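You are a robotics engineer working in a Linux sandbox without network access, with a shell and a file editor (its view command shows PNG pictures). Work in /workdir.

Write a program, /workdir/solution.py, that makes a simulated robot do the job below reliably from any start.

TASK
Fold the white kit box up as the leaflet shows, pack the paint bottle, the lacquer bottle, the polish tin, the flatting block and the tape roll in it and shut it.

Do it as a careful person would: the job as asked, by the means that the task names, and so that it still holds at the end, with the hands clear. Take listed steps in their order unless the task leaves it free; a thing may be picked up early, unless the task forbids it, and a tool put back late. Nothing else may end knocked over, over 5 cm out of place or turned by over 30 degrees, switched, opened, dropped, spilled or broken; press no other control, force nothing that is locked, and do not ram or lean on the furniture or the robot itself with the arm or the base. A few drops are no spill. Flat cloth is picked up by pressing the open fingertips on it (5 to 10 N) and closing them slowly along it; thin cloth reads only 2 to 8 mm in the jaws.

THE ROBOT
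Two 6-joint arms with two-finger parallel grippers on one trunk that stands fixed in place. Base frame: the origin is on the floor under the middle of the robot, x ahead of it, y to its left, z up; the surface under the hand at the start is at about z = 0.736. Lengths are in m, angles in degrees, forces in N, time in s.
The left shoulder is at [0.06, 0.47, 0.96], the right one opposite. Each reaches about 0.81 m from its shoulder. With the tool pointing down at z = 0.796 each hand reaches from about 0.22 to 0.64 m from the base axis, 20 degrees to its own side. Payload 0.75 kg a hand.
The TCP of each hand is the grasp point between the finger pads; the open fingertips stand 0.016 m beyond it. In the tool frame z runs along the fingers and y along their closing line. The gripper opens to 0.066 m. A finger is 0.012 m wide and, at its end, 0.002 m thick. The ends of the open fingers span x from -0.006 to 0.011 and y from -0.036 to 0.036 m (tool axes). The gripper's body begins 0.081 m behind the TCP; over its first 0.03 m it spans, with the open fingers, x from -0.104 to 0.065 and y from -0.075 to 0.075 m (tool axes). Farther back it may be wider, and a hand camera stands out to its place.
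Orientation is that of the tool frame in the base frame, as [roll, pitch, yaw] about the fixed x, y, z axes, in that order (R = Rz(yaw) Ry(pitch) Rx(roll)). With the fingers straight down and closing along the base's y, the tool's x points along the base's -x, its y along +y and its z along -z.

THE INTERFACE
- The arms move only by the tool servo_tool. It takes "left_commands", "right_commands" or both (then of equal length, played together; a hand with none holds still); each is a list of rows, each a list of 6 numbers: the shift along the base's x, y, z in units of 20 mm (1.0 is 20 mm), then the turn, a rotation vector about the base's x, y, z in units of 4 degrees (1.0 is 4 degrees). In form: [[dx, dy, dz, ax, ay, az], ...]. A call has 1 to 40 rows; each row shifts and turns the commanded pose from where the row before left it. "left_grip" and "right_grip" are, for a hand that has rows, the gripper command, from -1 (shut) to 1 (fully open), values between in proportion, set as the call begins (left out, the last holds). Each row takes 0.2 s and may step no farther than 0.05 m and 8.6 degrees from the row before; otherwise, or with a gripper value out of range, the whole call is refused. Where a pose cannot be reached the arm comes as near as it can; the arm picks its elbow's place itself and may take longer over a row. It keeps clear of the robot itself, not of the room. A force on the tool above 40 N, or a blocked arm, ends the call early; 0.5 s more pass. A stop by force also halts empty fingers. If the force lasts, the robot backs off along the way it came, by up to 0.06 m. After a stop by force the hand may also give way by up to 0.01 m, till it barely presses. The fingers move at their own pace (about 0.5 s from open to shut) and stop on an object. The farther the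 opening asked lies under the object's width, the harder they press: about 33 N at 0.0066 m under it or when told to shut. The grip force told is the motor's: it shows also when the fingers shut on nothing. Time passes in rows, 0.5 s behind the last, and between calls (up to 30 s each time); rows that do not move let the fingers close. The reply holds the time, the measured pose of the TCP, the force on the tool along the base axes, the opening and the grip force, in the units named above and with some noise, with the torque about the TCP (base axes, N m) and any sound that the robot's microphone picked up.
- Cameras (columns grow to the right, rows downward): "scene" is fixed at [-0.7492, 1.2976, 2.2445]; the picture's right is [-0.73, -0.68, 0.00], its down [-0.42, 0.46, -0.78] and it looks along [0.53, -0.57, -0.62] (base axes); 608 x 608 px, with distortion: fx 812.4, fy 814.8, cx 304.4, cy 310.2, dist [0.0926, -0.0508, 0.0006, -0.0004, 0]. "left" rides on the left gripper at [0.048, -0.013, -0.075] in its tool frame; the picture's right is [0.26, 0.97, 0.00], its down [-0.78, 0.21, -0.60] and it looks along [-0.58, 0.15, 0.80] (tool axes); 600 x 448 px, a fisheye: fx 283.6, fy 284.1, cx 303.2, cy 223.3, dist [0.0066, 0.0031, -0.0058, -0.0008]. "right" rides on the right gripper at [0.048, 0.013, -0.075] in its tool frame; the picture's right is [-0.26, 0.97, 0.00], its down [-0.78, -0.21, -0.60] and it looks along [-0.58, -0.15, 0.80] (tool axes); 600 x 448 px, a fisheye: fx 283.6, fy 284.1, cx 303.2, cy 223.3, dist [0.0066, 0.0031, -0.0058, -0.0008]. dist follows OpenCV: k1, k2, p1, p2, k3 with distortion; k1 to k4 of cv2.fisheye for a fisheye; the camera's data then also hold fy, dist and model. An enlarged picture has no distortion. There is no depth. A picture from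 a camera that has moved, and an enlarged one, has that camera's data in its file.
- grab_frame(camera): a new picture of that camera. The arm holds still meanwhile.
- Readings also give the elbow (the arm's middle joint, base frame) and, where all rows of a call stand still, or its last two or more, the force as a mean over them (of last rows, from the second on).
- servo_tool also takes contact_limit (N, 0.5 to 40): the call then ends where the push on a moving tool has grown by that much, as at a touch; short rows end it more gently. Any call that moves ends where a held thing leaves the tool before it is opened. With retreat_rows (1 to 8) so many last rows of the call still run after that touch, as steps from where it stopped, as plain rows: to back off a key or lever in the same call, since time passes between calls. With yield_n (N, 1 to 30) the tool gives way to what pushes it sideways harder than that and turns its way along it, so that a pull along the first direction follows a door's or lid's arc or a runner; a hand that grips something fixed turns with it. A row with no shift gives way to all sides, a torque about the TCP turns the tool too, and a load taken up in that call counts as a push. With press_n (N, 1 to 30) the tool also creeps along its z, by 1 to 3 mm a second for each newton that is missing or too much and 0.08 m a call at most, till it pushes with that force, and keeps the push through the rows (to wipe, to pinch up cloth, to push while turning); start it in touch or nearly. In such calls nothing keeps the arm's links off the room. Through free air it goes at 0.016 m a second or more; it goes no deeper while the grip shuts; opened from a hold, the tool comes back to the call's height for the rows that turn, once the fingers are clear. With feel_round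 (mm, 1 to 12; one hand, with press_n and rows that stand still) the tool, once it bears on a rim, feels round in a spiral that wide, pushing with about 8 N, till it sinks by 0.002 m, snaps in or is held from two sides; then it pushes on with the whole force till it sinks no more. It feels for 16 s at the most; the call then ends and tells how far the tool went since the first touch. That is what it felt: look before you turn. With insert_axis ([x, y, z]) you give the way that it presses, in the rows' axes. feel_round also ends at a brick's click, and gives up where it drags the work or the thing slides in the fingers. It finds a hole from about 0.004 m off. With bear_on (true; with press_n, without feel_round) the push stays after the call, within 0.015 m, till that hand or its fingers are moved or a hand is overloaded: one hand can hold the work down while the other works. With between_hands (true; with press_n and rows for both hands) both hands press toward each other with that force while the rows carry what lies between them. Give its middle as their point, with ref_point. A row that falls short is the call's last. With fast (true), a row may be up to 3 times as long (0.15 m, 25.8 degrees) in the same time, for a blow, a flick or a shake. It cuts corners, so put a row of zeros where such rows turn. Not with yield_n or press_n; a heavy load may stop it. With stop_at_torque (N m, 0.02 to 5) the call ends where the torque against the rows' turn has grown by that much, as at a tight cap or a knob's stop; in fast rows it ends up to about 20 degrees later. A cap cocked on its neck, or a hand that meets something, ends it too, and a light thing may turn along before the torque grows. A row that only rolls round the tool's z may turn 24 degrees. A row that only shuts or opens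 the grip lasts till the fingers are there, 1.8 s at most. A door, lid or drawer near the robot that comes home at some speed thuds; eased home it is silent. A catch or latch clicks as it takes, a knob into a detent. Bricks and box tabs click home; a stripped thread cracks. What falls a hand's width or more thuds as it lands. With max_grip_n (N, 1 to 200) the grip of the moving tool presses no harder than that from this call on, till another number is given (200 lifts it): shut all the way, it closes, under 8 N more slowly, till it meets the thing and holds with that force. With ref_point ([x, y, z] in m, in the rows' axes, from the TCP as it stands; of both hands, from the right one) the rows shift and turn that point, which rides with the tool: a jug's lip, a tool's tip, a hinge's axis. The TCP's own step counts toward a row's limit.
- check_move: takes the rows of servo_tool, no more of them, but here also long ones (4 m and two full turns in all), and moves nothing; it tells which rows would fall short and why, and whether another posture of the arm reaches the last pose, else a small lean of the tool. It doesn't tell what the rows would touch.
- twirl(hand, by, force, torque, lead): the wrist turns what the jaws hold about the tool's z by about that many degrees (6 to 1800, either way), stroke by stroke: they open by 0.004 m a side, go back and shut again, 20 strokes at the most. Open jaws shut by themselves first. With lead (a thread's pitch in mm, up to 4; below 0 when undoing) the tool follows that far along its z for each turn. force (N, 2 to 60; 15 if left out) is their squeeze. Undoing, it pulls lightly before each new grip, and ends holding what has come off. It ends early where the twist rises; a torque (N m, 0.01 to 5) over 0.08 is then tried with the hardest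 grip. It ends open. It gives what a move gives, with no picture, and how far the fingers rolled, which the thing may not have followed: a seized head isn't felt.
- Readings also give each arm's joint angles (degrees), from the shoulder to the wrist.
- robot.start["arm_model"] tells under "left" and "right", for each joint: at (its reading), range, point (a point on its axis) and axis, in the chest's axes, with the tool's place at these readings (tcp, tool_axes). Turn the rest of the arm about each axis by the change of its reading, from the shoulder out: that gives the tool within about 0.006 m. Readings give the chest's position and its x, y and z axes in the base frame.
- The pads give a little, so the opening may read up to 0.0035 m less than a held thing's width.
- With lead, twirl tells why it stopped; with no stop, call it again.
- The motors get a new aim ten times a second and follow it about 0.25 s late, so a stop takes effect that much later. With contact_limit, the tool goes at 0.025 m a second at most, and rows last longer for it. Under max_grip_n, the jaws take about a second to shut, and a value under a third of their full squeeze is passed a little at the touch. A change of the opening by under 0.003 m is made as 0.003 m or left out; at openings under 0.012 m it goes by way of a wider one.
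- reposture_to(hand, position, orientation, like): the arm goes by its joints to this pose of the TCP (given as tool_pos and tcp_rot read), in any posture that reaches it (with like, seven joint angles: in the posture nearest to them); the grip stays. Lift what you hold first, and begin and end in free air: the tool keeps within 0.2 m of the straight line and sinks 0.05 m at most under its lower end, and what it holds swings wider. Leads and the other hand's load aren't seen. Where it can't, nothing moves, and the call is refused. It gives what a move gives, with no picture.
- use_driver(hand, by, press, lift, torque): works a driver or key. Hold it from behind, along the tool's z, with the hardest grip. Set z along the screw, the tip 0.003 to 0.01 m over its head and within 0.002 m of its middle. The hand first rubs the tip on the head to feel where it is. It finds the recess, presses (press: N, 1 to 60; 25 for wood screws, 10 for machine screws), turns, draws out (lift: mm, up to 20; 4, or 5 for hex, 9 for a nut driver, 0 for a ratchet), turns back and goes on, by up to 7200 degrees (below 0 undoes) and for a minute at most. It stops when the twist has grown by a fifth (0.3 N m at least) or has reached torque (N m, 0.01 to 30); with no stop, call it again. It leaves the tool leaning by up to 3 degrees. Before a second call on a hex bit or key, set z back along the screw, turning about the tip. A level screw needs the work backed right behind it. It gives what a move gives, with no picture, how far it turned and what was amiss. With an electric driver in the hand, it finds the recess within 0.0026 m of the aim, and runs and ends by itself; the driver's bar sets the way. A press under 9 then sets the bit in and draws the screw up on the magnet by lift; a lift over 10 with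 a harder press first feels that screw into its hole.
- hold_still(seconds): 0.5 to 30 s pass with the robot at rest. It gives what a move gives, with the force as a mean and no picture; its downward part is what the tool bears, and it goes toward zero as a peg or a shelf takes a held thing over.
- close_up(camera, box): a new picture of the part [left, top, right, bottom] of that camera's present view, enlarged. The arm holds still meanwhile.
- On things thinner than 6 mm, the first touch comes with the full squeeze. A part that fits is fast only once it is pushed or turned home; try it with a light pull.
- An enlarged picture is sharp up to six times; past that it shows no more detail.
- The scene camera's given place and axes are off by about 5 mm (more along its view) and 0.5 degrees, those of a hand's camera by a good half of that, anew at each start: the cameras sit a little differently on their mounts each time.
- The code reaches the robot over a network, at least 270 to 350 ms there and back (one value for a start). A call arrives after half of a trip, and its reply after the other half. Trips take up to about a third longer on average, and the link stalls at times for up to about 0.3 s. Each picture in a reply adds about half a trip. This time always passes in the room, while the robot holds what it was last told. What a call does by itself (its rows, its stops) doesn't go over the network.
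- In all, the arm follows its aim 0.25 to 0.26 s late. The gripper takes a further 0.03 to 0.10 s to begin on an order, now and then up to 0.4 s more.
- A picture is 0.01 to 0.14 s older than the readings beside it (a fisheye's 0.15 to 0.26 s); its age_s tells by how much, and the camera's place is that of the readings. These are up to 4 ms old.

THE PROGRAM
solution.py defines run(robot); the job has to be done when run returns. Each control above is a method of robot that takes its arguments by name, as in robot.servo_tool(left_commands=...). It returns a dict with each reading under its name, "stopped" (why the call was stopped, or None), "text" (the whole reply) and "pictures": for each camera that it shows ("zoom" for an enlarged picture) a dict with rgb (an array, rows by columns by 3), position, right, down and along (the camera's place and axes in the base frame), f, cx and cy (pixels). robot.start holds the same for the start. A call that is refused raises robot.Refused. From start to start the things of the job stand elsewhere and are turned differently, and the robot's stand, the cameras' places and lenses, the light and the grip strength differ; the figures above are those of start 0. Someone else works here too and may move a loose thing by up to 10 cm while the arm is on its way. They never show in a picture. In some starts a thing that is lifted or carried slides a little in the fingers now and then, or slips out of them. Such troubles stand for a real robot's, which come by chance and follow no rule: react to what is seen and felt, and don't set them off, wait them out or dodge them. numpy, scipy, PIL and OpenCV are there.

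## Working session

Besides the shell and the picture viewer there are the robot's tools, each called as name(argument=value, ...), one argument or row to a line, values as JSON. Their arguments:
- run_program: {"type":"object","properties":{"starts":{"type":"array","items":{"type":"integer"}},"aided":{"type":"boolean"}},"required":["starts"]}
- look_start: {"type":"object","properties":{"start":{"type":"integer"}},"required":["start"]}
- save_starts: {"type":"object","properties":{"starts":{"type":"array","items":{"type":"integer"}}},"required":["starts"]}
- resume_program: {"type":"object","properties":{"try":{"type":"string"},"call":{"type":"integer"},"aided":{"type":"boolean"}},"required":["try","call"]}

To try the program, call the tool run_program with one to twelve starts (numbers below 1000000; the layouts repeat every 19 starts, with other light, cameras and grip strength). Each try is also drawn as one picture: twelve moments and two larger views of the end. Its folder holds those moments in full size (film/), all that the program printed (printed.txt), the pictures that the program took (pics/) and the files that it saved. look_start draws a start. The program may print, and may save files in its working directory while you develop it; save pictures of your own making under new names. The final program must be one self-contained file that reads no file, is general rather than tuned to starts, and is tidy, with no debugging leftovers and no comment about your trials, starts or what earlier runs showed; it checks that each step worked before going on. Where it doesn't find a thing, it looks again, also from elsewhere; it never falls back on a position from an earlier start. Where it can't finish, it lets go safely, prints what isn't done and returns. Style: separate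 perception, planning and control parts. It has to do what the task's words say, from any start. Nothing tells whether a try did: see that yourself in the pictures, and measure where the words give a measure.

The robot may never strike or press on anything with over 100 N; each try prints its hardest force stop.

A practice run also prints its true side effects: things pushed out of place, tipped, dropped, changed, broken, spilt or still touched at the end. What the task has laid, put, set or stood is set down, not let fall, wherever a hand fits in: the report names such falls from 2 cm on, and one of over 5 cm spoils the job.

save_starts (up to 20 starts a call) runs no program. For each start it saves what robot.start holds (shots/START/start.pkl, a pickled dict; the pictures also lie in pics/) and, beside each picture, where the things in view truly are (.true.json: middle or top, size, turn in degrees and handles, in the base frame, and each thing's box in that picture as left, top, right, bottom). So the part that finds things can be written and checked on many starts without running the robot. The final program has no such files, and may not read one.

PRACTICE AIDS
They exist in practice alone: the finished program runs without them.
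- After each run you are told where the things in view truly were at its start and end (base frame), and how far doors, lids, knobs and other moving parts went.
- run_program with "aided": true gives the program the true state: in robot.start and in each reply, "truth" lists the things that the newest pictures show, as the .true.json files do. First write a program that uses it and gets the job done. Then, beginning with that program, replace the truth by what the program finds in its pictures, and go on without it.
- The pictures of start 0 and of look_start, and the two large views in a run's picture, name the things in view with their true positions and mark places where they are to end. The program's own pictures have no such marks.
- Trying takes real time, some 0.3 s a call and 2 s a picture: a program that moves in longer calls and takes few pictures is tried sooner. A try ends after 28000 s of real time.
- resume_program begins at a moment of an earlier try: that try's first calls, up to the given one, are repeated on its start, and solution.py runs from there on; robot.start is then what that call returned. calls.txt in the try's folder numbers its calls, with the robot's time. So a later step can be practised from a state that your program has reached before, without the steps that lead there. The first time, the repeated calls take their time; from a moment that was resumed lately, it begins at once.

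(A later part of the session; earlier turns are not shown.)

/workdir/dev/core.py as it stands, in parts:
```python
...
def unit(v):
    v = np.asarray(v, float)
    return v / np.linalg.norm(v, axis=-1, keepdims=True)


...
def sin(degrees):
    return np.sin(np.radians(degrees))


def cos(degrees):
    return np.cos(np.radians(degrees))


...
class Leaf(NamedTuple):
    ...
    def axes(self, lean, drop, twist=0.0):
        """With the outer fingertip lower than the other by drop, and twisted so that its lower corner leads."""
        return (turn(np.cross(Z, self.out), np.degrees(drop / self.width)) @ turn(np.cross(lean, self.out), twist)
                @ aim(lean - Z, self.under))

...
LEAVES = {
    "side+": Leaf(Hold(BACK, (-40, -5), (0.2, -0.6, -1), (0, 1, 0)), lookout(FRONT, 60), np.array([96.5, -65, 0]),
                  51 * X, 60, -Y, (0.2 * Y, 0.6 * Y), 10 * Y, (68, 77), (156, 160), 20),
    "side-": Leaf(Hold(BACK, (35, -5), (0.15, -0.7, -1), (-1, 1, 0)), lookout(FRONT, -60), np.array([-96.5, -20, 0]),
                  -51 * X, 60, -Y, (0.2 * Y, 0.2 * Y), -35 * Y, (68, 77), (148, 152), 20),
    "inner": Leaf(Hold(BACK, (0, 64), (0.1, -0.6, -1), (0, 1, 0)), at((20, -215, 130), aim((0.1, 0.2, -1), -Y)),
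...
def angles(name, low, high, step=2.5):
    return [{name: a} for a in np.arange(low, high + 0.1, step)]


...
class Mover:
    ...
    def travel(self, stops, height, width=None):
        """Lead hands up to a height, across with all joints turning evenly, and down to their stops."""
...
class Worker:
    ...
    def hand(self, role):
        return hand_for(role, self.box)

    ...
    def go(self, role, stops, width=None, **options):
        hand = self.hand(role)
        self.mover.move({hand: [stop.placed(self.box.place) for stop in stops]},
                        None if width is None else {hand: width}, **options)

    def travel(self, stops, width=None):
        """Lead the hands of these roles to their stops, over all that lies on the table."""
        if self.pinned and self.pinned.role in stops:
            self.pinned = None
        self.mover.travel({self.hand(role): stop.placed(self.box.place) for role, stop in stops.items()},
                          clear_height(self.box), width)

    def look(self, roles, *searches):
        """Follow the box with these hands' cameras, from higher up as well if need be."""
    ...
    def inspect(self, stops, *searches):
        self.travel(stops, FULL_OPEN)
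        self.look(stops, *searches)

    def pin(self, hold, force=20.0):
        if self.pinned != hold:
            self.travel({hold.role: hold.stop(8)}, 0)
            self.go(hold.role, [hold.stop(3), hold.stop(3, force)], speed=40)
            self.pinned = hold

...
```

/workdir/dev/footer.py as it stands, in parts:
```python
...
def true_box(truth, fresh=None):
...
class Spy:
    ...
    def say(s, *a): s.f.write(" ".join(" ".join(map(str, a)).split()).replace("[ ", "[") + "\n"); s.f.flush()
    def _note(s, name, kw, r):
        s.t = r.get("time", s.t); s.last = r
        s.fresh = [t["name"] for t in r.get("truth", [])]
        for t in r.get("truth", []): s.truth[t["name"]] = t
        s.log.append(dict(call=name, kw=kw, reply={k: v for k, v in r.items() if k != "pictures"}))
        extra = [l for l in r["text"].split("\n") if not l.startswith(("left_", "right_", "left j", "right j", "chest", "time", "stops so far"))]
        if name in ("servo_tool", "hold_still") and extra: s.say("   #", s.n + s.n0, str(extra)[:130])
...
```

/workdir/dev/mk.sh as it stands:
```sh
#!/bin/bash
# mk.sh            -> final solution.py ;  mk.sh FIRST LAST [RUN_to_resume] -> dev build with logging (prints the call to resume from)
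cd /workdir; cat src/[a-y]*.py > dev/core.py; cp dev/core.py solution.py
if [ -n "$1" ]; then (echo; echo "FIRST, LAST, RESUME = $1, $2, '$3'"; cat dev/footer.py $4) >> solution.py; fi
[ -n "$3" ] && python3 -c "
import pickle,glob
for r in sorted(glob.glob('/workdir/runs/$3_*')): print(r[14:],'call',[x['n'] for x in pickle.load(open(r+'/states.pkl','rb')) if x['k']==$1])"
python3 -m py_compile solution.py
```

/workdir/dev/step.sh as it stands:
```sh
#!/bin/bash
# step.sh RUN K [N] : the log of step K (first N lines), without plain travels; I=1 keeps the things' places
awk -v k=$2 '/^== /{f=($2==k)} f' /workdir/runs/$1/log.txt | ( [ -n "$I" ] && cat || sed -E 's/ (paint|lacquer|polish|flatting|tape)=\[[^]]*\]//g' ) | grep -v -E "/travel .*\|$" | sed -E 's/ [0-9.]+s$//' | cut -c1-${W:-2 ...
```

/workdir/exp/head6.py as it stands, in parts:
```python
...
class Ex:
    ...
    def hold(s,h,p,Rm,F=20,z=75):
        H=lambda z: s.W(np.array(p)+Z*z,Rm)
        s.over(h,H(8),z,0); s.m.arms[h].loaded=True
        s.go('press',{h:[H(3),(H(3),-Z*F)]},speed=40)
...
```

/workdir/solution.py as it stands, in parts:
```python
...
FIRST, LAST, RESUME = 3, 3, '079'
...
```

resume_program(
  try="079_start33",
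  call=122,
  aided=true,
)

```text
start 33: the program ran to its end; ended at 251 s after 5 calls; force stops 0; side effects: kit box is still touched; picture: runs/083_start33/film.png
truly, at the start (base frame, m): white kit box middle [0.466, -0.007, 0.747], turned 3.0 degrees; paint bottle middle [0.321, -0.262, 0.757], turned 102.0 degrees; white kit box inside top [0.466, -0.005, 0.749], turned 3.0 degrees; lacquer bottle middle [0.519, -0.316, 0.757], turned 152.0 degrees; polish tin middle [0.425, -0.308, 0.756], turned -71.0 degrees; flatting block middle [0.542, 0.494, 0.756], turned -17.0 degrees; tape roll middle [0.327, 0.301, 0.755], turned -45.0 degrees; white kit box left front ear middle [0.35, -0.125, 0.747], turned to -0.0 degrees (shut 90.0, open 0.0); white kit box left back ear middle [0.339, 0.099, 0.747], turned to 0.0 degrees (shut 90.0, open 0.0); white kit box left lid wing middle [0.344, 0.21, 0.747], turned to 0.0 degrees (shut 90.0, open 0.0); white kit box inner wall middle [0.475, -0.176, 0.747], turned to -0.0 degrees (shut 90.0, open 0.0); white kit box wall top middle [0.473, -0.148, 0.747], turned to -0.0 degrees (shut 90.0, open 0.0); white kit box front wall middle [0.472, -0.119, 0.747], turned to -0.0 degrees (shut 90.0, open 0.0); white kit box back wall middle [0.461, 0.105, 0.747], turned to -0.0 degrees (shut 90.0, open 0.0); white kit box lid middle [0.455, 0.212, 0.747], turned to 0.0 degrees (shut 90.0, open 0.0); white kit box left side middle [0.344, -0.013, 0.747], turned to 0.0 degrees (shut 90.0, open 0.0)
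truly, at the end (base frame, m): white kit box middle [0.394, -0.054, 0.747], turned 0.0 degrees; paint bottle middle [0.318, -0.351, 0.757], turned 102.0 degrees; white kit box inside top [0.394, -0.053, 0.749], turned 0.0 degrees; lacquer bottle middle [0.519, -0.316, 0.757], turned 152.0 degrees; polish tin middle [0.429, -0.37, 0.756], turned -72.0 degrees; flatting block middle [0.542, 0.494, 0.756], turned -17.0 degrees; tape roll middle [0.341, 0.403, 0.755], turned -45.0 degrees; white kit box right side middle [0.516, -0.054, 0.747], turned to 0.0 degrees (shut 90.0, open 0.0); white kit box right back ear middle [0.516, 0.058, 0.747], turned to 0.0 degrees (shut 90.0, open 0.0); white kit box back wall middle [0.394, 0.058, 0.747], turned to 0.0 degrees (shut 90.0, open 0.0); white kit box right front ear middle [0.517, -0.166, 0.747], turned to 0.0 degrees (shut 90.0, open 0.0); white kit box wall top middle [0.395, -0.195, 0.747], turned to 0.1 degrees (shut 90.0, open 0.0); white kit box inner wall middle [0.395, -0.224, 0.747], turned to -0.0 degrees (shut 90.0, open 0.0); white kit box front wall middle [0.395, -0.167, 0.747], turned to 0.0 degrees (shut 90.0, open 0.0); white kit box right lid wing middle [0.505, 0.169, 0.747], turned to 0.0 degrees (shut 90.0, open 0.0); white kit box left side middle [0.272, -0.055, 0.747], turned to 0.0 degrees (shut 90.0, open 0.0)
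truly, parts that move: white kit box left front ear turns from 90 (shut) to 0 (open) degrees: -0 at the start, -0 to -0 on the way, 0 at the end; white kit box left back ear turns from 90 (shut) to 0 (open) degrees: 0 at the start, 0 to 0 on the way, 0 at the end; white kit box left lid wing turns from 90 (shut) to 0 (open) degrees: 0 at the start, 0 to 0 on the way, 0 at the end; white kit box inner wall turns from 90 (shut) to 0 (open) degrees: -0 at the start, -0 to -0 on the way, -0 at the end; white kit box wall top turns from 90 (shut) to 0 (open) degrees: -0 at the start, -0 to 0.1 on the way, 0.1 at the end; white kit box front wall turns from 90 (shut) to 0 (open) degrees: -0 at the start, -0 to -0 on the way, 0 at the end; white kit box back wall turns from 90 (shut) to 0 (open) degrees: -0 at the start, -0 to -0 on the way, 0 at the end; white kit box lid turns from 90 (shut) to 0 (open) degrees: 0 at the start, 0 to 0 on the way, 0 at the end
CRASH riment
    job.pin(leaf.hold._replace(point=(x, 20)), 25); job.look([role]); note("C%d:" % x)
                                                                      ~~~~^^^^^^^^^^^^
  File "solution.py", line 1917, in note
    res.extend([t + "%.1f/%.1f" % (f[name], d.last[hand + "_grip_force"])])
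                                            ~~~~~~^^^^^^^^^^^^^^^^^^^^^^
KeyError: 'right_grip_force'
```

```bash
cd /workdir && grep -hE "TRY|PRINT|Trace|Error|#" runs/083_start33/log.txt
```

```text
Traceback (most recent call last): File "solution.py", line 1899, in run if not job.attempt(*steps[k]): print("FAILED", k, steps[k][0]); break ~~~~~~~~~~~^^^^^^^^^^^ File "solution.py", line 1879, in attempt try: step(); return True ~~~~^^ File "solution.py", line 1893, in <lambda> if "experiment" in globals(): steps[FIRST] = ("experiment", lambda: experiment(job, d)) ~~~~~~~~~~^^^^^^^^ File "solution.py", line 1921, in experiment job.pin(leaf.hold._replace(point=(x, 20)), 25); job.look([role]); note("C%d:" % x) ~~~~^^^^^^^^^^^^ File "solution.py", line 1917, in note res.extend([t + "%.1f/%.1f" % (f[name], d.last[hand + "_grip_force"])]) ~~~~~~^^^^^^^^^^^^^^^^^^^^^^ KeyError: 'right_grip_force'
PRINT CRASH riment job.pin(leaf.hold._replace(point=(x, 20)), 25); job.look([role]); note("C%d:" % x) ~~~~^^^^^^^^^^^^ File "solution.py", line 1917, in note res.extend([t + "%.1f/%.1f" % (f[name], d.last[hand + "_grip_force"])]) ~~~~~~^^^^^^^^^^^^^^^^^^^^^^ KeyError: 'right_grip_force'
```

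```bash
cd /workdir && sed -i 's/d.last\[hand + "_grip_force"\])\])/d.last.get(hand + "_grip_force", 0))])/' exp/p7.py && dev/mk.sh 3 3 079 exp/p7.py | grep -E "33"
```

```text
079_start33 call [122]
```

resume_program(
  try="079_start33",
  call=122,
  aided=true,
)

```text
start 33: the program ran to its end; ended at 365 s after 61 calls; force stops 0; side effects: kit box is still touched; picture: runs/084_start33/film.png
truly, at the start (base frame, m): white kit box middle [0.466, -0.007, 0.747], turned 3.0 degrees; paint bottle middle [0.321, -0.262, 0.757], turned 102.0 degrees; white kit box inside top [0.466, -0.005, 0.749], turned 3.0 degrees; lacquer bottle middle [0.519, -0.316, 0.757], turned 152.0 degrees; polish tin middle [0.425, -0.308, 0.756], turned -71.0 degrees; flatting block middle [0.542, 0.494, 0.756], turned -17.0 degrees; tape roll middle [0.327, 0.301, 0.755], turned -45.0 degrees; white kit box left front ear middle [0.35, -0.125, 0.747], turned to -0.0 degrees (shut 90.0, open 0.0); white kit box left back ear middle [0.339, 0.099, 0.747], turned to 0.0 degrees (shut 90.0, open 0.0); white kit box left lid wing middle [0.344, 0.21, 0.747], turned to 0.0 degrees (shut 90.0, open 0.0); white kit box inner wall middle [0.475, -0.176, 0.747], turned to -0.0 degrees (shut 90.0, open 0.0); white kit box wall top middle [0.473, -0.148, 0.747], turned to -0.0 degrees (shut 90.0, open 0.0); white kit box front wall middle [0.472, -0.119, 0.747], turned to -0.0 degrees (shut 90.0, open 0.0); white kit box back wall middle [0.461, 0.105, 0.747], turned to -0.0 degrees (shut 90.0, open 0.0); white kit box lid middle [0.455, 0.212, 0.747], turned to 0.0 degrees (shut 90.0, open 0.0); white kit box left side middle [0.344, -0.013, 0.747], turned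 to 0.0 degrees (shut 90.0, open 0.0)
truly, at the end (base frame, m): white kit box middle [0.391, -0.053, 0.747], turned 0.0 degrees; paint bottle middle [0.318, -0.351, 0.757], turned 102.0 degrees; white kit box inside top [0.391, -0.052, 0.749], turned 0.0 degrees; lacquer bottle middle [0.519, -0.316, 0.757], turned 152.0 degrees; polish tin middle [0.429, -0.37, 0.756], turned -72.0 degrees; flatting block middle [0.542, 0.494, 0.756], turned -17.0 degrees; tape roll middle [0.341, 0.403, 0.755], turned -45.0 degrees; white kit box front wall middle [0.392, -0.166, 0.747], turned to 0.0 degrees (shut 90.0, open 0.0); white kit box left side middle [0.269, -0.054, 0.747], turned to 0.0 degrees (shut 90.0, open 0.0); white kit box left front ear middle [0.27, -0.166, 0.747], turned to 0.0 degrees (shut 90.0, open 0.0); white kit box wall top middle [0.392, -0.195, 0.747], turned to 0.1 degrees (shut 90.0, open 0.0); white kit box inner wall middle [0.392, -0.223, 0.747], turned to -0.0 degrees (shut 90.0, open 0.0); white kit box right front ear middle [0.512, -0.166, 0.755], turned to 0.0 degrees (shut 90.0, open 0.0); white kit box back wall middle [0.391, 0.059, 0.747], turned to 0.0 degrees (shut 90.0, open 0.0); white kit box right side middle [0.512, -0.053, 0.755], turned to 18.9 degrees (shut 90.0, open 0.0); white kit box left back ear middle [0.269, 0.058, 0.747], turned to 0.0 degrees (shut 90.0, open 0.0)
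truly, parts that move: white kit box left front ear turns from 90 (shut) to 0 (open) degrees: -0 at the start, -0 to -0 on the way, 0 at the end; white kit box left back ear turns from 90 (shut) to 0 (open) degrees: 0 at the start, 0 to 0 on the way, 0 at the end; white kit box left lid wing turns from 90 (shut) to 0 (open) degrees: 0 at the start, 0 to 0 on the way, 0 at the end; white kit box inner wall turns from 90 (shut) to 0 (open) degrees: -0 at the start, -0 to -0 on the way, -0 at the end; white kit box wall top turns from 90 (shut) to 0 (open) degrees: -0 at the start, -0 to 0.1 on the way, 0.1 at the end; white kit box front wall turns from 90 (shut) to 0 (open) degrees: -0 at the start, -0 to -0 on the way, 0 at the end; white kit box back wall turns from 90 (shut) to 0 (open) degrees: -0 at the start, -0 to -0 on the way, 0 at the end; white kit box lid turns from 90 (shut) to 0 (open) degrees: 0 at the start, 0 to 0 on the way, -0 at the end
```

```bash
cd /workdir && grep -hE "TRY|PRINT|Trace|Error|#" runs/084_start33/log.txt
```

```text
TRY C85:0.0/0.0 C93:0.0/0.0 pin:0.0/0.0
TRY A -0.0/3.9 4.5/3.7 9.0/3.8 w9.0/2.9 down1.6/3.6 3.0/1.5 1.0/0.0 1.0/0.1 1.0/0.1 1.0/0.1 1.0/0.1
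TRY A 1.1/3.5 5.5/3.6 8.6/4.1 w8.6/3.3 down1.9/2.7 2.0/3.0 2.7/1.2 1.2/0.1 1.2/0.0 1.2/0.0 1.2/0.0
TRY B 1.1/3.6 6.1/4.0 8.4/4.7 L9.7/4.5 L10.1/4.3 T3.6/3.6 T3.5/3.7 7.6/4.8 11.7/5.1 17.7/5.2 23.5/4.8 32.0/4.8 46.0/4.1 [391. -53. 0.]
```

```bash
cd /workdir && cat > exp/p8.py <<'EOF'
def experiment(job, d):
  for name in {3: ("side+", "side-"), 11: ("wing+", "wing-", "flap")}[FIRST]:
    leaf = LEAVES[name]; role = 1 - leaf.hold.role; hand = job.hand(role)
    job.inspect({role: leaf.lookout}); res = []
    def note(t=""):
        f = true_box(d.truth)["folds"]
        res.extend([t + "%.1f/%.1f" % (f[name], d.last.get(hand + "_grip_force", 0))])
        return f[name]
    job.pin(leaf.hold); job.look([role])
    length, outward = np.linalg.norm(leaf.out), unit(leaf.out)
    s = partial(leaf.stop, leaf.axes(leaf.leans[0], 6.5, 60 * np.linalg.norm(leaf.leans[0])))
    def lifted(a, force, under=0.0, over=4):
        push = -force * outward * cos(a) + Z * (2 - force * sin(a)) + min(3, 0.2 * a) * (Z * cos(a) - outward * sin(a))
        return s(length * cos(a) - over * min(1, a / 15) ** 0.5, length * sin(a) - 1.5 - under, push)
    for force in (7, 7, 10):
        res = []
        job.travel({role: s(length + 11, 6)}, leaf.width)
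        down = [s(length + 7, -1.5), s(length + 7, -1.5, -3 * Z), s(length, -1.5, -force * outward - 5 * Z)]
        job.go(role, down, speed=30); note()
        job.go(role, [lifted(5, force)], speed=30); note()
        job.go(role, [s(length, 1.5, -force * outward)], speed=10); note("down")
        job.go(role, [s(length, 1.5, -f * outward) for f in (5, 4, 3, 2, 1, 0)] + [s(length + 7, 1.5)], speed=20); note("rel")
        job.go(role, down, speed=30); note()
        for a in (4, 8, 16, 24, 32, 45):
            job.go(role, [lifted(a, force)], speed=30); note()
            if d.last[hand + "_grip_force"] < 0.7: break
        d.say("TRY", name, force, *res, np.round(true_box(d.truth)["spot"]))
        job.go(role, [s(length + 12, length * 0.6)])
        job.inspect({role: leaf.lookout}, angles(name, 0, 40))
        if true_box(d.truth)["folds"][name] > 5: break
EOF
dev/mk.sh 3 3 079 exp/p8.py | grep -E "33"
```

```text
079_start33 call [122]
```

resume_program(
  try="079_start33",
  call=122,
  aided=true,
)

```text
start 33: the program ran to its end; ended at 313 s after 43 calls; force stops 0; side effects: kit box is still touched; picture: runs/085_start33/film.png
truly, at the start (base frame, m): white kit box middle [0.466, -0.007, 0.747], turned 3.0 degrees; paint bottle middle [0.321, -0.262, 0.757], turned 102.0 degrees; white kit box inside top [0.466, -0.005, 0.749], turned 3.0 degrees; lacquer bottle middle [0.519, -0.316, 0.757], turned 152.0 degrees; polish tin middle [0.425, -0.308, 0.756], turned -71.0 degrees; flatting block middle [0.542, 0.494, 0.756], turned -17.0 degrees; tape roll middle [0.327, 0.301, 0.755], turned -45.0 degrees; white kit box left front ear middle [0.35, -0.125, 0.747], turned to -0.0 degrees (shut 90.0, open 0.0); white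 kit box left back ear middle [0.339, 0.099, 0.747], turned to 0.0 degrees (shut 90.0, open 0.0); white kit box left lid wing middle [0.344, 0.21, 0.747], turned to 0.0 degrees (shut 90.0, open 0.0); white kit box inner wall middle [0.475, -0.176, 0.747], turned to -0.0 degrees (shut 90.0, open 0.0); white kit box wall top middle [0.473, -0.148, 0.747], turned to -0.0 degrees (shut 90.0, open 0.0); white kit box front wall middle [0.472, -0.119, 0.747], turned to -0.0 degrees (shut 90.0, open 0.0); white kit box back wall middle [0.461, 0.105, 0.747], turned to -0.0 degrees (shut 90.0, open 0.0); white kit box lid middle [0.455, 0.212, 0.747], turned to 0.0 degrees (shut 90.0, open 0.0); white kit box left side middle [0.344, -0.013, 0.747], turned to 0.0 degrees (shut 90.0, open 0.0)
truly, at the end (base frame, m): white kit box middle [0.394, -0.054, 0.747], turned -2.0 degrees; paint bottle middle [0.318, -0.351, 0.757], turned 102.0 degrees; white kit box inside top [0.395, -0.052, 0.749], turned -2.0 degrees; lacquer bottle middle [0.519, -0.316, 0.757], turned 152.0 degrees; polish tin middle [0.429, -0.37, 0.756], turned -72.0 degrees; flatting block middle [0.542, 0.494, 0.756], turned -17.0 degrees; tape roll middle [0.341, 0.403, 0.755], turned -45.0 degrees; white kit box right side middle [0.515, -0.057, 0.756], turned to 20.2 degrees (shut 90.0, open 0.0); white kit box back wall middle [0.398, 0.059, 0.747], turned to 0.0 degrees (shut 90.0, open 0.0); white kit box front wall middle [0.391, -0.166, 0.747], turned to 0.0 degrees (shut 90.0, open 0.0); white kit box right back ear middle [0.518, 0.054, 0.756], turned to 0.0 degrees (shut 90.0, open 0.0); white kit box right front ear middle [0.511, -0.17, 0.756], turned to 0.0 degrees (shut 90.0, open 0.0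); white kit box wall top middle [0.39, -0.195, 0.747], turned to 0.1 degrees (shut 90.0, open 0.0); white kit box left side middle [0.274, -0.05, 0.757], turned to 23.4 degrees (shut 90.0, open 0.0); white kit box left front ear middle [0.271, -0.162, 0.757], turned to 0.0 degrees (shut 90.0, open 0.0); white kit box inner wall middle [0.389, -0.223, 0.747], turned to -0.0 degrees (shut 90.0, open 0.0)
truly, parts that move: white kit box left front ear turns from 90 (shut) to 0 (open) degrees: -0 at the start, -0 to -0 on the way, 0 at the end; white kit box left back ear turns from 90 (shut) to 0 (open) degrees: 0 at the start, 0 to 0 on the way, 0 at the end; white kit box left lid wing turns from 90 (shut) to 0 (open) degrees: 0 at the start, 0 to 0 on the way, 0 at the end; white kit box inner wall turns from 90 (shut) to 0 (open) degrees: -0 at the start, -0 to -0 on the way, -0 at the end; white kit box wall top turns from 90 (shut) to 0 (open) degrees: -0 at the start, -0 to 0.1 on the way, 0.1 at the end; white kit box front wall turns from 90 (shut) to 0 (open) degrees: -0 at the start, -0 to 0.1 on the way, 0 at the end; white kit box back wall turns from 90 (shut) to 0 (open) degrees: -0 at the start, -0 to -0 on the way, 0 at the end; white kit box lid turns from 90 (shut) to 0 (open) degrees: 0 at the start, 0 to 0 on the way, 0 at the end
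```

```bash
cd /workdir && grep -hE "TRY|PRINT|Trace|Error|#" runs/085_start33/log.txt; dev/mk.sh 11 11 079 exp/p8.py | grep -E "33|46|39"
```

```text
TRY side+ 7 -0.0/4.8 5.7/4.4 down1.0/3.7 rel1.4/0.0 1.3/5.4 6.8/4.3 11.5/4.9 16.5/4.3 26.6/4.5 32.7/3.7 48.5/3.4 [392. -56. -1.]
TRY side- 7 -0.0/2.2 6.9/4.7 down4.7/3.0 rel1.3/0.0 0.7/1.3 7.8/4.2 10.8/3.7 20.4/4.5 28.5/4.3 39.2/4.3 53.1/2.5 [394. -54. -2.]
079_start33 call [407]
079_start39 call [234]
079_start46 call [279]
```

resume_program(
  try="079_start46",
  call=279,
  aided=true,
)

```text
start 46: the program ran to its end; ended at 715 s after 66 calls; force stops 0; side effects: kit box lid is still touched; picture: runs/086_start46/film.png
truly, at the start (base frame, m): white kit box middle [0.443, 0.04, 0.745], turned 179.0 degrees; paint bottle middle [0.252, -0.272, 0.755], turned 13.0 degrees; white kit box inside top [0.443, 0.039, 0.747], turned 179.0 degrees; lacquer bottle middle [0.508, -0.37, 0.755], turned 93.0 degrees; polish tin middle [0.321, -0.366, 0.754], turned 127.0 degrees; flatting block middle [0.358, 0.351, 0.754], turned -30.0 degrees; tape roll middle [0.528, 0.355, 0.753], turned -81.0 degrees; white kit box right lid wing middle [0.327, -0.18, 0.745], turned to 0.0 degrees (shut 90.0, open 0.0); white kit box lid middle [0.438, -0.179, 0.745], turned to 0.0 degrees (shut 90.0, open 0.0); white kit box lid flap middle [0.436, -0.281, 0.745], turned to 0.0 degrees (shut 90.0, open 0.0); white kit box right back ear middle [0.319, -0.069, 0.745], turned to 0.0 degrees (shut 90.0, open 0.0); white kit box back wall middle [0.441, -0.072, 0.745], turned to -0.0 degrees (shut 90.0, open 0.0); white kit box left lid wing middle [0.55, -0.184, 0.745], turned to 0.0 degrees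 (shut 90.0, open 0.0); white kit box left back ear middle [0.563, -0.074, 0.745], turned to 0.0 degrees (shut 90.0, open 0.0); white kit box right front ear middle [0.323, 0.155, 0.745], turned to -0.0 degrees (shut 90.0, open 0.0); white kit box right side middle [0.321, 0.043, 0.745], turned to 0.0 degrees (shut 90.0, open 0.0)
truly, at the end (base frame, m): white kit box middle [0.39, 0.117, 0.745], turned -179.0 degrees; paint bottle middle [0.252, -0.272, 0.755], turned 13.0 degrees; white kit box inside top [0.39, 0.115, 0.747], turned -179.0 degrees; lacquer bottle middle [0.508, -0.37, 0.755], turned 93.0 degrees; polish tin middle [0.321, -0.366, 0.754], turned 127.0 degrees; flatting block middle [0.358, 0.351, 0.754], turned -30.0 degrees; tape roll middle [0.528, 0.355, 0.753], turned -81.0 degrees; white kit box lid middle [0.394, -0.102, 0.745], turned to 0.0 degrees (shut 90.0, open 0.0); white kit box back wall middle [0.392, 0.005, 0.745], turned to -0.0 degrees (shut 90.0, open 0.0); white kit box right lid wing middle [0.284, -0.108, 0.752], turned to 19.6 degrees (shut 90.0, open 0.0); white kit box right back ear middle [0.323, 0.031, 0.771], turned to 86.7 degrees (shut 90.0, open 0.0); white kit box left lid wing middle [0.505, -0.103, 0.752], turned to 18.7 degrees (shut 90.0, open 0.0); white kit box left back ear middle [0.46, 0.034, 0.771], turned to 88.1 degrees (shut 90.0, open 0.0); white kit box lid flap middle [0.396, -0.203, 0.754], turned to 24.3 degrees (shut 90.0, open 0.0); white kit box right side middle [0.293, 0.115, 0.771], turned to 88.9 degrees (shut 90.0, open 0.0); white kit box left side middle [0.487, 0.119, 0.771], turned to 88.9 degrees (shut 90.0, open 0.0)
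truly, parts that move: white kit box right lid wing turns from 90 (shut) to 0 (open) degrees: 0 at the start, 0 to 46.9 on the way, 19.6 at the end; white kit box lid turns from 90 (shut) to 0 (open) degrees: 0 at the start, 0 to 0.1 on the way, 0 at the end; white kit box lid flap turns from 90 (shut) to 0 (open) degrees: 0 at the start, 0 to 54.6 on the way, 24.3 at the end; white kit box right back ear turns from 90 (shut) to 0 (open) degrees: 0 at the start, -8.6 to 145.6 on the way, 86.7 at the end; white kit box back wall turns from 90 (shut) to 0 (open) degrees: -0 at the start, -0 to -0 on the way, -0 at the end; white kit box left lid wing turns from 90 (shut) to 0 (open) degrees: 0 at the start, 0 to 45.6 on the way, 18.7 at the end; white kit box left back ear turns from 90 (shut) to 0 (open) degrees: 0 at the start, -0.9 to 148.3 on the way, 88.1 at the end; white kit box right front ear turns from 90 (shut) to 0 (open) degrees: -0 at the start, -21 to 150.9 on the way, 89.6 at the end
```

```bash
cd /workdir; grep -hE "TRY|PRINT|Trace|Error|#" runs/086_start46/log.txt; dev/step.sh 079_start36 2 | cut -c1-170 | head -50
```

```text
TRY wing+ 7 0.1/4.5 6.1/3.5 down0.8/3.8 rel1.3/0.0 1.3/3.7 6.0/3.6 8.9/4.1 17.7/4.4 24.6/4.8 33.8/4.3 45.6/3.1 [390. 117. 0.]
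TRY wing- 7 0.1/1.9 6.0/4.4 down1.6/3.0 rel1.1/0.3 1.1/2.7 5.1/4.9 7.1/5.2 16.5/5.0 23.5/4.2 33.1/3.7 46.9/3.3 [390. 117. 1.]
TRY flap 7 0.0/3.0 3.7/3.9 down2.6/3.1 rel1.2/0.0 1.2/2.2 4.5/4.9 7.6/4.8 13.5/5.6 20.5/5.1 29.5/5.8 54.6/2.5 [390. 117. 1.]
== 2 lay the blank out call 63 t=136
LOOK [65, 66] ok fit [97] [481.6 -57.1 -12. ] d[-2.4 7.9 1. ]
68 lay_out r[0 -111 3] e[0 -1 0] F[2 2 12] w0 |
69 lay_out l[-1 172 1] e[-1 2 -2] F[4 -1 10] w0 |
70 lay_out/slide l[-95 160 2] e[1 5 -1] F[11 -7 -1] w0 r[-35 -120 3] e[3 -2 0] F[11 5 -3] w0 | box=[436 -63 -5 0]
71 lay_out/slide l[-97 159 2] e[2 6 -1] F[12 -5 1] w0 r[-37 -121 3] e[3 -3 0] F[10 4 -2] w0 | box=[434 -63 -5 0]
LOOK [74, 75] ok fit [96] [430.9 -55.5 -4.4] d[-3.1 7.5 0.6]
77 lay_out r[-1 -112 3] e[-1 -2 0] F[6 2 14] w0 |
78 lay_out l[-2 172 1] e[-2 2 -2] F[4 -2 16] w0 |
79 lay_out/slide l[-25 173 2] e[-1 4 -1] F[10 -6 -2] w0 r[-2 -111 3] e[1 -1 0] F[-6 -5 11] w0 |
80 lay_out/slide l[-26 172 2] e[0 4 -1] F[10 -5 -2] w0 r[-2 -112 3] e[1 -1 0] F[10 6 -4] w0 | box=[432 -63 -5 0]
LOOK [83, 84] ok fit [96] [428.9 -55.9 -3.8] d[-3.1 7.1 1.2]
86 lay_out r[-1 -111 3] e[-1 -1 0] F[6 3 19] w0 |
87 lay_out l[-2 170 1] e[-2 0 -2] F[3 -3 13] w0 |
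88 lay_out/slide l[-19 173 2] e[1 3 -1] F[12 -6 0] w0 r[-2 -111 3] e[0 -1 0] F[-9 -7 16] w0 |
89 lay_out/slide l[-22 173 2] e[1 6 -1] F[10 -6 0] w0 r[-3 -111 3] e[-1 -2 0] F[12 6 1] w0 | box=[430 -63 -4 0]
LOOK [92, 93] ok fit [97] [426.6 -55.2 -3.3] d[-3.4 7.8 0.7]
95 lay_out r[-1 -112 3] e[-1 -2 0] F[2 2 18] w0 |
96 lay_out l[-2 171 1] e[-2 1 -2] F[-2 1 14] w0 |
97 lay_out/slide l[-16 174 2] e[0 5 -1] F[11 -6 -1] w0 r[-1 -111 3] e[-1 -1 0] F[-10 -7 15] w0 |
98 lay_out/slide l[-17 173 1] e[2 7 -2] F[-6 10 11] w0 r[-1 -111 3] e[-1 0 0] F[12 8 1] w0 |
PRINT lay the blank out: the blank doesn't slide
99 withdraw l[-4 185 60] e[0 -2 1] F[9 -9 -6] w0 |
100 withdraw r[-7 -124 62] e[-1 1 1] F[8 6 -6] w0 |
LOOK [103, 104] ok fit [97] [426.2 -55.4 -3. ] d[-2.8 7.6 1. ]
106 lay_out r[-1 -110 3] e[-1 0 0] F[4 4 11] w0 |
107 lay_out l[-2 170 1] e[-2 0 -2] F[-1 0 12] w0 |
108 lay_out/slide l[-15 173 2] e[0 4 -1] F[10 -8 -1] w0 r[-1 -109 3] e[-1 0 0] F[-8 -4 12] w0 |
109 lay_out/slide l[-15 173 1] e[1 6 -2] F[-9 14 16] w0 r[-1 -110 3] e[-1 0 0] F[2 4 8] w0 |
LOOK [112, 113] ok fit [96] [425.6 -55.8 -2.9] d[-3.4 7.2 1.1]
```

```bash
cd /workdir && for r in runs/072_* runs/079_*; do echo -n "${r:5} "; dev/step.sh ${r:5} 2 | grep LOOK | sed -E 's/.*fit \[[0-9 ]*\] (\[[^]]*\]).*/\1/' | head -4 | tr -d '\n'; echo; done; dev/step.sh 079_start37 2 | cut -c1-170 | head -14
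```

```text
072_start19 [403.3 -22.9 -7.1][404.6 -46.2 -2.9]
072_start20 [426.2 -95.2 13.7][407.4 -63.4 4.2][407.7 -62.5 3.7][407.6 -61.8 3.5]
072_start21 [388.4 -29.4 -20.1][408. -47.3 -6.7][409.1 -48.4 -4.6][409.4 -48.2 -3.9]
072_start22 [439.6 99.4 -3.9][419. -40.3 -2.1][412.8 -51. -0.3]
072_start23 [366.8 -118.5 10.5][401. -67.3 3.7][405.3 -61.8 2.4]
072_start24 [441.4 -189.8 -11.7][424. -65.9 -0.9][420.8 -60.2 -0.2]
072_start26 [399.4 51.8 6.8][417.5 51. 2.2]
072_start27 [489.8 -14.8 -1.3][423.3 44.8 0. ][411.8 50.6 -0.1][409.1 52. 0.1]
072_start28 [465.9 -103.2 -6. ][417.4 -63.8 -2. ][406.4 -57.5 -0.8]
072_start29 [356.8 -69. -2.9][398.3 -57.8 -0.4][402.9 -55.8 0.1]
072_start30 [400.6 -39.2 -18.5][413.6 -48.7 -6.4][414.7 -49.8 -4.4][413.7 -50.4 -3.5]
072_start31 [420.8 -43.3 -10.6][414.9 -50.3 -5.5][414.4 -49.9 -4.8][412. -51.5 -3.5]
079_start32 [418. -52.9 -22.3][418.5 -54.2 -7. ][412.4 -55.6 -4.3][409.4 -53.3 -2.4]
079_start33 [465.1 -6.3 2.9][408.7 -45.2 0.5][396.1 -52.2 0.3][392.9 -53.5 0.2]
079_start35 [403.2 -73.6 4. ][397.1 -57.5 0.8]
079_start36 [481.6 -57.1 -12. ][430.9 -55.5 -4.4][428.9 -55.9 -3.8][426.6 -55.2 -3.3]
079_start37 [439.7 -73.6 20.2][420.7 -59.3 8.1][417.6 -55.7 4.4][416.7 -55.2 3.9]
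079_start38 [403.2 -22.9 -7.1][405.3 -51.6 -1.9]
079_start39 [426.3 -94.5 13.7][409.7 -62.8 4. ][407. -56.6 2.1]
079_start42 [366.8 -117.7 10.5][402. -62.9 3.2][407.4 -56.5 1. ]
079_start45 [399.4 51.7 6.9][418.4 53.6 1. ]
079_start46 [445. 40. -1.3][413.4 51.3 -0.2][408.3 53.7 0. ]
079_start47 [466.1 -103.2 -6. ][414.2 -60.9 -1.2][404.4 -55.5 -0.4]
079_start48 [356.3 -69.4 -3. ][402.3 -55.1 -0.3]
== 2 lay the blank out call 63 t=141
LOOK [65, 66] ok fit [98] [439.7 -73.6 20.2] d[2.7 -2.6 -0.8]
68 lay_out r[-3 -109 2] e[-3 1 -1] F[6 4 16] w0 |
69 lay_out l[-1 173 3] e[-1 3 0] F[-2 1 12] w0 |
70 lay_out/slide l[23 188 3] e[-9 -1 0] F[-13 4 15] w0 r[-65 -78 2] e[-1 -5 -1] F[13 6 -1] w0 | box=[416 -62 10 0]
71 lay_out/slide l[32 191 3] e[-10 -2 0] F[-12 1 12] w0 r[-65 -74 2] e[-1 -6 -1] F[-5 -10 16] w0 | box=[417 -58 9 0]
LOOK [74, 75] ok fit [96] [420.7 -59.3 8.1] d[3.7 -1.3 -0.9]
77 lay_out r[-2 -113 2] e[-2 -3 -1] F[-4 -5 15] w0 |
78 lay_out l[-2 170 3] e[-2 0 0] F[4 -6 17] w0 |
79 lay_out/slide l[1 172 3] e[-8 -3 0] F[-13 6 13] w0 r[-31 -106 3] e[-1 -4 0] F[12 5 -1] w0 | box=[413 -56 6 0]
80 lay_out/slide l[6 174 2] e[-9 -3 -1] F[-10 2 12] w0 r[-33 -104 2] e[-1 -3 -1] F[11 6 -2] w0 | box=[414 -54 5 0]
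LOOK [83, 84] ok fit [97] [417.6 -55.7 4.4] d[3.6 -1.7 -0.6]
86 lay_out r[-4 -111 2] e[-4 -1 -1] F[-4 -4 16] w0 |
87 lay_out l[0 171 3] e[0 1 0] F[2 0 17] w0 |
```

```bash
cd /workdir && dev/step.sh 079_start37 9 | cut -c1-190 | head -48; echo; dev/step.sh 079_start33 9 | cut -c1-190 | grep -B7 -A3 "PRINT" | head -24
```

```text
== 9 lock the front wall call 247 t=550
LOOK [250] ok fit [92] [417.3 -50.2 0.5] d[3.3 -2.2 -0.5] rim=0(0)
252 pry/pin l[0 65 4] e[0 1 1] F[2 -2 24] w0 |
LOOK [253] ok fit [92] [417.5 -50.7 0.5] d[3.5 -1.7 -0.5] rim=1(0)
255 roll_front_wall/pry r[5 -168 1] e[-2 2 0] F[-15 -22 13] w52 |
256 roll_front_wall/pry r[6 -167 4] e[-1 -2 -2] F[-4 -17 -9] w52 |
257 roll_front_wall/pry r[7 -166 8] e[1 -3 -2] F[-2 -18 -9] w52 | front=3
258 roll_front_wall/pry r[8 -164 19] e[1 -4 0] F[-4 -20 -6] w53 | front=0 rim=10 inner=10 box=[415 -47 2 0]
259 roll_front_wall/pry r[9 -159 29] e[2 -2 2] F[-4 -20 -3] w53 | rim=15 inner=17
260 roll_front_wall/pry r[9 -148 42] e[2 4 8] F[-6 -15 2] w52 | inner=39
261 roll_front_wall/pry r[8 -136 51] e[2 8 6] F[0 -8 -2] w51 | rim=13 inner=56
262 roll_front_wall/pry r[6 -179 41] e[0 2 1] F[11 8 -5] w50 | rim=0 inner=25
LOOK [265] ok fit [93] [419.7 -49.2 1.2] d[3.7 -2.2 -0.8] rim=23(-0)
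267 roll_front_wall r[60 -132 77] e[2 -4 -2] F[-1 -4 -2] w0 | front=37 rim=10 inner=47
268 roll_front_wall/bear_down r[60 -131 71] e[2 -3 -1] F[3 -2 6] w50 | front=54
269 roll_front_wall/bear_down r[60 -91 66] e[2 -2 3] F[-11 -8 7] w50 | front=81 inner=52
270 roll_front_wall/bear_down r[60 -75 53] e[2 0 2] F[5 3 8] w44 | front=87 rim=13 inner=66
271 roll_front_wall/bear_down r[60 -75 37] e[2 -2 -1] F[-9 -6 6] w38 | front=90 inner=102
# 272 ['stopped in row 3 (right hand): the held thing left the tool; the commanded pose is now the measured one']
# 273 ['stopped in row 2 (right hand): the held thing left the tool; the commanded pose is now the measured one']
273 roll_front_wall/bear_down r[60 -75 36] e[0 0 0] F[6 4 0] w31 | rim=9 inner=114
PRINT lock the front wall: stopped in row 2 (right hand): the held thing left the tool; the commanded pose is now the measured one
274 withdraw l[-1 65 4] e[-1 1 1] F[11 -11 10] w0 |
275 withdraw/grip r[60 -74 36] e[0 0 0] F[4 2 1] w40 | rim=8 inner=110
276 withdraw r[66 -85 106] e[6 4 12] F[6 5 -4] w40 | front=50 rim=1 inner=64
277 withdraw l[-1 85 70] e[4 -6 12] F[10 -11 -5] w0 |
LOOK [281, 282] ok fit [89] [419.9 -48.8 1.4] d[3.9 -1.8 -0.6] front=45(50) inner=25(64) rim=43(1)
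284 roll_front_wall/pin l[1 65 4] e[1 1 1] F[8 -7 22] w0 |
LOOK [285] ok fit [85] [419.7 -49. 1.4] d[3.7 -3. -0.6]
287 roll_front_wall r[58 -129 81] e[0 -1 2] F[-2 -2 -7] w0 |
288 roll_front_wall/bear_down r[56 -128 71] e[-2 0 -1] F[2 1 6] w50 | inner=66
289 roll_front_wall/bear_down r[58 -90 63] e[0 -2 0] F[-11 -8 5] w50 | front=73 inner=76
290 roll_front_wall/bear_down r[58 -77 47] e[0 -3 -1] F[3 1 5] w44 | front=78 rim=5 inner=93
291 roll_front_wall/bear_down r[57 -75 32] e[-1 -2 -3] F[-2 -3 6] w39 | front=86 rim=8 inner=115 s+=86 s-=86
292 roll_front_wall/bear_down r[55 -75 23] e[-3 -1 -5] F[-11 -7 6] w32 | front=90 inner=131
# 293 ['stopped in row 3 (right hand): the held thing left the tool; the commanded pose is now the measured one']
295 roll_front_wall/bear_down r[55 -76 21] e[-3 1 1] F[-13 -9 2] w25 | rim=20 s+=88
# 296 ['stopped in row 3 (right hand): the held thing left the tool; the commanded pose is now the measured one']
# 297 ['stopped in row 2 (right hand): the held thing left the tool; the commanded pose is now the measured one']
297 roll_front_wall/bear_down r[55 -78 20] e[0 0 0] F[-2 -3 1] w21 | rim=31 inner=127 s-=88
PRINT lock the front wall: stopped in row 2 (right hand): the held thing left the tool; the commanded pose is now the measured one
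298 withdraw l[1 65 4] e[1 1 1] F[4 -3 11] w0 |
299 withdraw r[60 -71 92] e[5 7 12] F[-1 -1 -6] w20 | front=52 rim=15 inner=76 s+=85
300 withdraw l[0 85 70] e[5 -6 13] F[11 -10 -6] w0 |
LOOK [304, 305] ok fit [84] [418.3 -48.5 1.3] d[4.3 -2.5 -0.7] front=45(52) inner=49(76) rim=43(15)
307 roll_front_wall/pin l[-1 64 4] e[-1 0 1] F[4 -8 20] w0 |
LOOK [308] ok fit [80] [418.9 -45.5 1.4] d[4.9 0.5 -0.6]
310 roll_front_wall r[59 -130 80] e[1 -2 1] F[-2 -2 -7] w0 |

355 roll_front_wall/bear_down r[58 -131 69] e[0 -2 -3] F[3 -2 4] w49 | front=57
356 roll_front_wall/bear_down r[60 -90 63] e[2 -1 0] F[-9 -6 6] w50 | front=89 inner=37
357 roll_front_wall/bear_down r[59 -76 47] e[1 -2 -1] F[3 -1 10] w44 | front=92 rim=30 inner=50 fe+=103
358 roll_front_wall/bear_down r[61 -71 37] e[3 2 2] F[-5 -4 9] w38 | rim=37 inner=75 fe+=94
# 359 ['stopped in row 3 (right hand): the held thing left the tool; the commanded pose is now the measured one']
# 360 ['stopped in row 2 (right hand): the held thing left the tool; the commanded pose is now the measured one']
360 roll_front_wall/bear_down r[60 -72 29] e[0 0 0] F[-3 -2 0] w32 | front=88 rim=33 inner=101 fe+=89 s-=84 box=[398 -50 -6 0]
PRINT lock the front wall: stopped in row 2 (right hand): the held thing left the tool; the commanded pose is now the measured one
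361 withdraw l[0 63 4] e[0 -1 1] F[10 -10 10] w0 |
362 withdraw r[65 -82 99] e[5 5 12] F[9 6 -4] w31 | front=50 rim=18 inner=57
363 withdraw l[1 85 70] e[6 -5 13] F[8 -8 -4] w0 |
```

```bash
cd /workdir && dev/step.sh 079_start39 14 | cut -c1-190 | head -14; I=1 dev/step.sh 079_start39 18 | cut -c1-230 | head -30
```

```text
== 14 raise the back wall call 465 t=1002
LOOK [468, 469] ok fit [90] [404. -140. -14.1] d[-3. 0. -0.1] back=-0(0)
471 raise_back_wall l[1 313 17] e[1 1 -1] F[-9 4 5] w24 |
472 raise_back_wall/grip l[1 313 18] e[1 0 0] F[-11 5 5] w2 |
473 raise_back_wall/slide l[0 412 20] e[0 -1 3] F[-12 1 3] w2 | box=[432 -44 -14 0]
474 raise_back_wall/slide l[0 414 19] e[-1 0 2] F[-12 0 4] w2 | box=[432 -42 -14 0]
LOOK [476] ok fit [91] [428.1 -40.5 -14.1] d[-2.9 0.5 -0.1]
478 raise_back_wall/pin r[0 21 3] e[0 1 0] F[12 12 19] w0 |
479 raise_back_wall l[3 146 226] e[3 6 0] F[-11 13 -10] w2 | back=66 flap=28
481 raise_back_wall l[-1 298 81] e[-1 -1 1] F[2 -1 5] w2 | back=18 flap=55
482 raise_back_wall/grip l[-1 299 80] e[-1 0 0] F[-2 0 3] w24 | flap=53
483 raise_back_wall l[-2 314 125] e[1 0 3] F[-2 0 -7] w24 |
484 inspect/travel r[1 23 126] e[2 3 -3] F[0 0 -8] w0 | lid=-2
LOOK [486] ok fit [91] [427. -40.2 -13.8] d[-4. 0.8 0.2] back=18(18)
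== 18 pack the flatting block call 536 t=1166
LOOK [539] ok fit [90] [424.8 -39.8 -14.1] d[-3.2 1.2 -0.1]
ITEM flatting block 542 ok [300.7 337.6 738.2] 126 0.91 d [-7.3 2.6] 0
ITEM flatting block 544 ok [301.7 337.6 738.2] 126 0.88 d [-6.3 2.6] 0
545 transfer/settle l[-226 345 34] e[-3 0 -2] F[-6 3 2] w55 |
546 transfer/settle l[-222 345 38] e[1 1 3] F[1 -1 -4] w55 |
547 pack/transfer l[-212 336 3] e[0 0 -3] F[-6 3 6] w55 |
548 transfer/grip l[-210 334 4] e[2 -2 -3] F[-5 1 5] w31 |
# 550 ['left hand out of reach, approached as far as the arm can: row 3 (row 3: joint 2 at its end (1 is at the shoulder); short by 0.01
550 transfer/carry l[186 361 122] e[144 328 49] F[-7 2 3] w31 | flatting=[693 264 865 101 8]
551 transfer/carry l[188 364 49] e[146 331 40] F[-14 3 7] w31 | flatting=[698 266 792 101 8]
552 transfer/grip l[189 364 55] e[147 331 45] F[-14 2 1] w40 | flatting=[677 266 747 42 0]
# 553 ['left hand out of reach, approached as far as the arm can: row 6 (row 6: joint 2 at its end (1 is at the shoulder); short by 0.01
553 pack/transfer l[189 391 123] e[147 326 45] F[-1 0 4] w40 |
554 transfer/grip l[188 391 118] e[146 326 41] F[0 0 4] w66 |
ITEM flatting block 555 BAD
PRINT pack the flatting block: the flatting block isn't seen where it was set down
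557 withdraw l[173 409 171] e[1 0 -1] F[22 -3 -1] w66 | box=[379 -106 -7 0] paint=[319 -123 751 84 0] lacquer=[366 -124 751 84 0] polish=[422 -137 750 -46 0]
558 rest/travel l[-163 341 168] e[0 1 -1] F[10 -3 0] w66 | back=22
LOOK [560] ok fit [5 59 86] [375.3 -104.8 -7.1] d[-3.7 1.2 -0.1]
ITEM flatting block 562 BAD
ITEM flatting block 565 ok [667.9 269. 738.2] 45 0.52 d [-9.1 3. ] 3
ITEM flatting block 575 ok [672.9 266. 738.2] 42 0.91 d [-4.1 -0. ] 0
ITEM flatting block 577 ok [673.9 266. 738.2] 42 0.90 d [-3.1 -0. ] 0
578 transfer/settle l[239 391 32] e[0 -1 -3] F[11 -6 -5] w56 |
579 transfer/settle l[240 391 35] e[1 -2 0] F[2 -1 -5] w56 |
580 pack/transfer l[263 400 53] e[14 -5 46] F[-30 16 6] w56 |
581 transfer/grip l[265 400 58] e[15 -5 51] F[-21 10 6] w0 |
PRINT pack the flatting block: the flatting block isn't in the fingers
582 withdraw l[246 383 110] e[1 1 -1] F[25 -13 -3] w0 |
```

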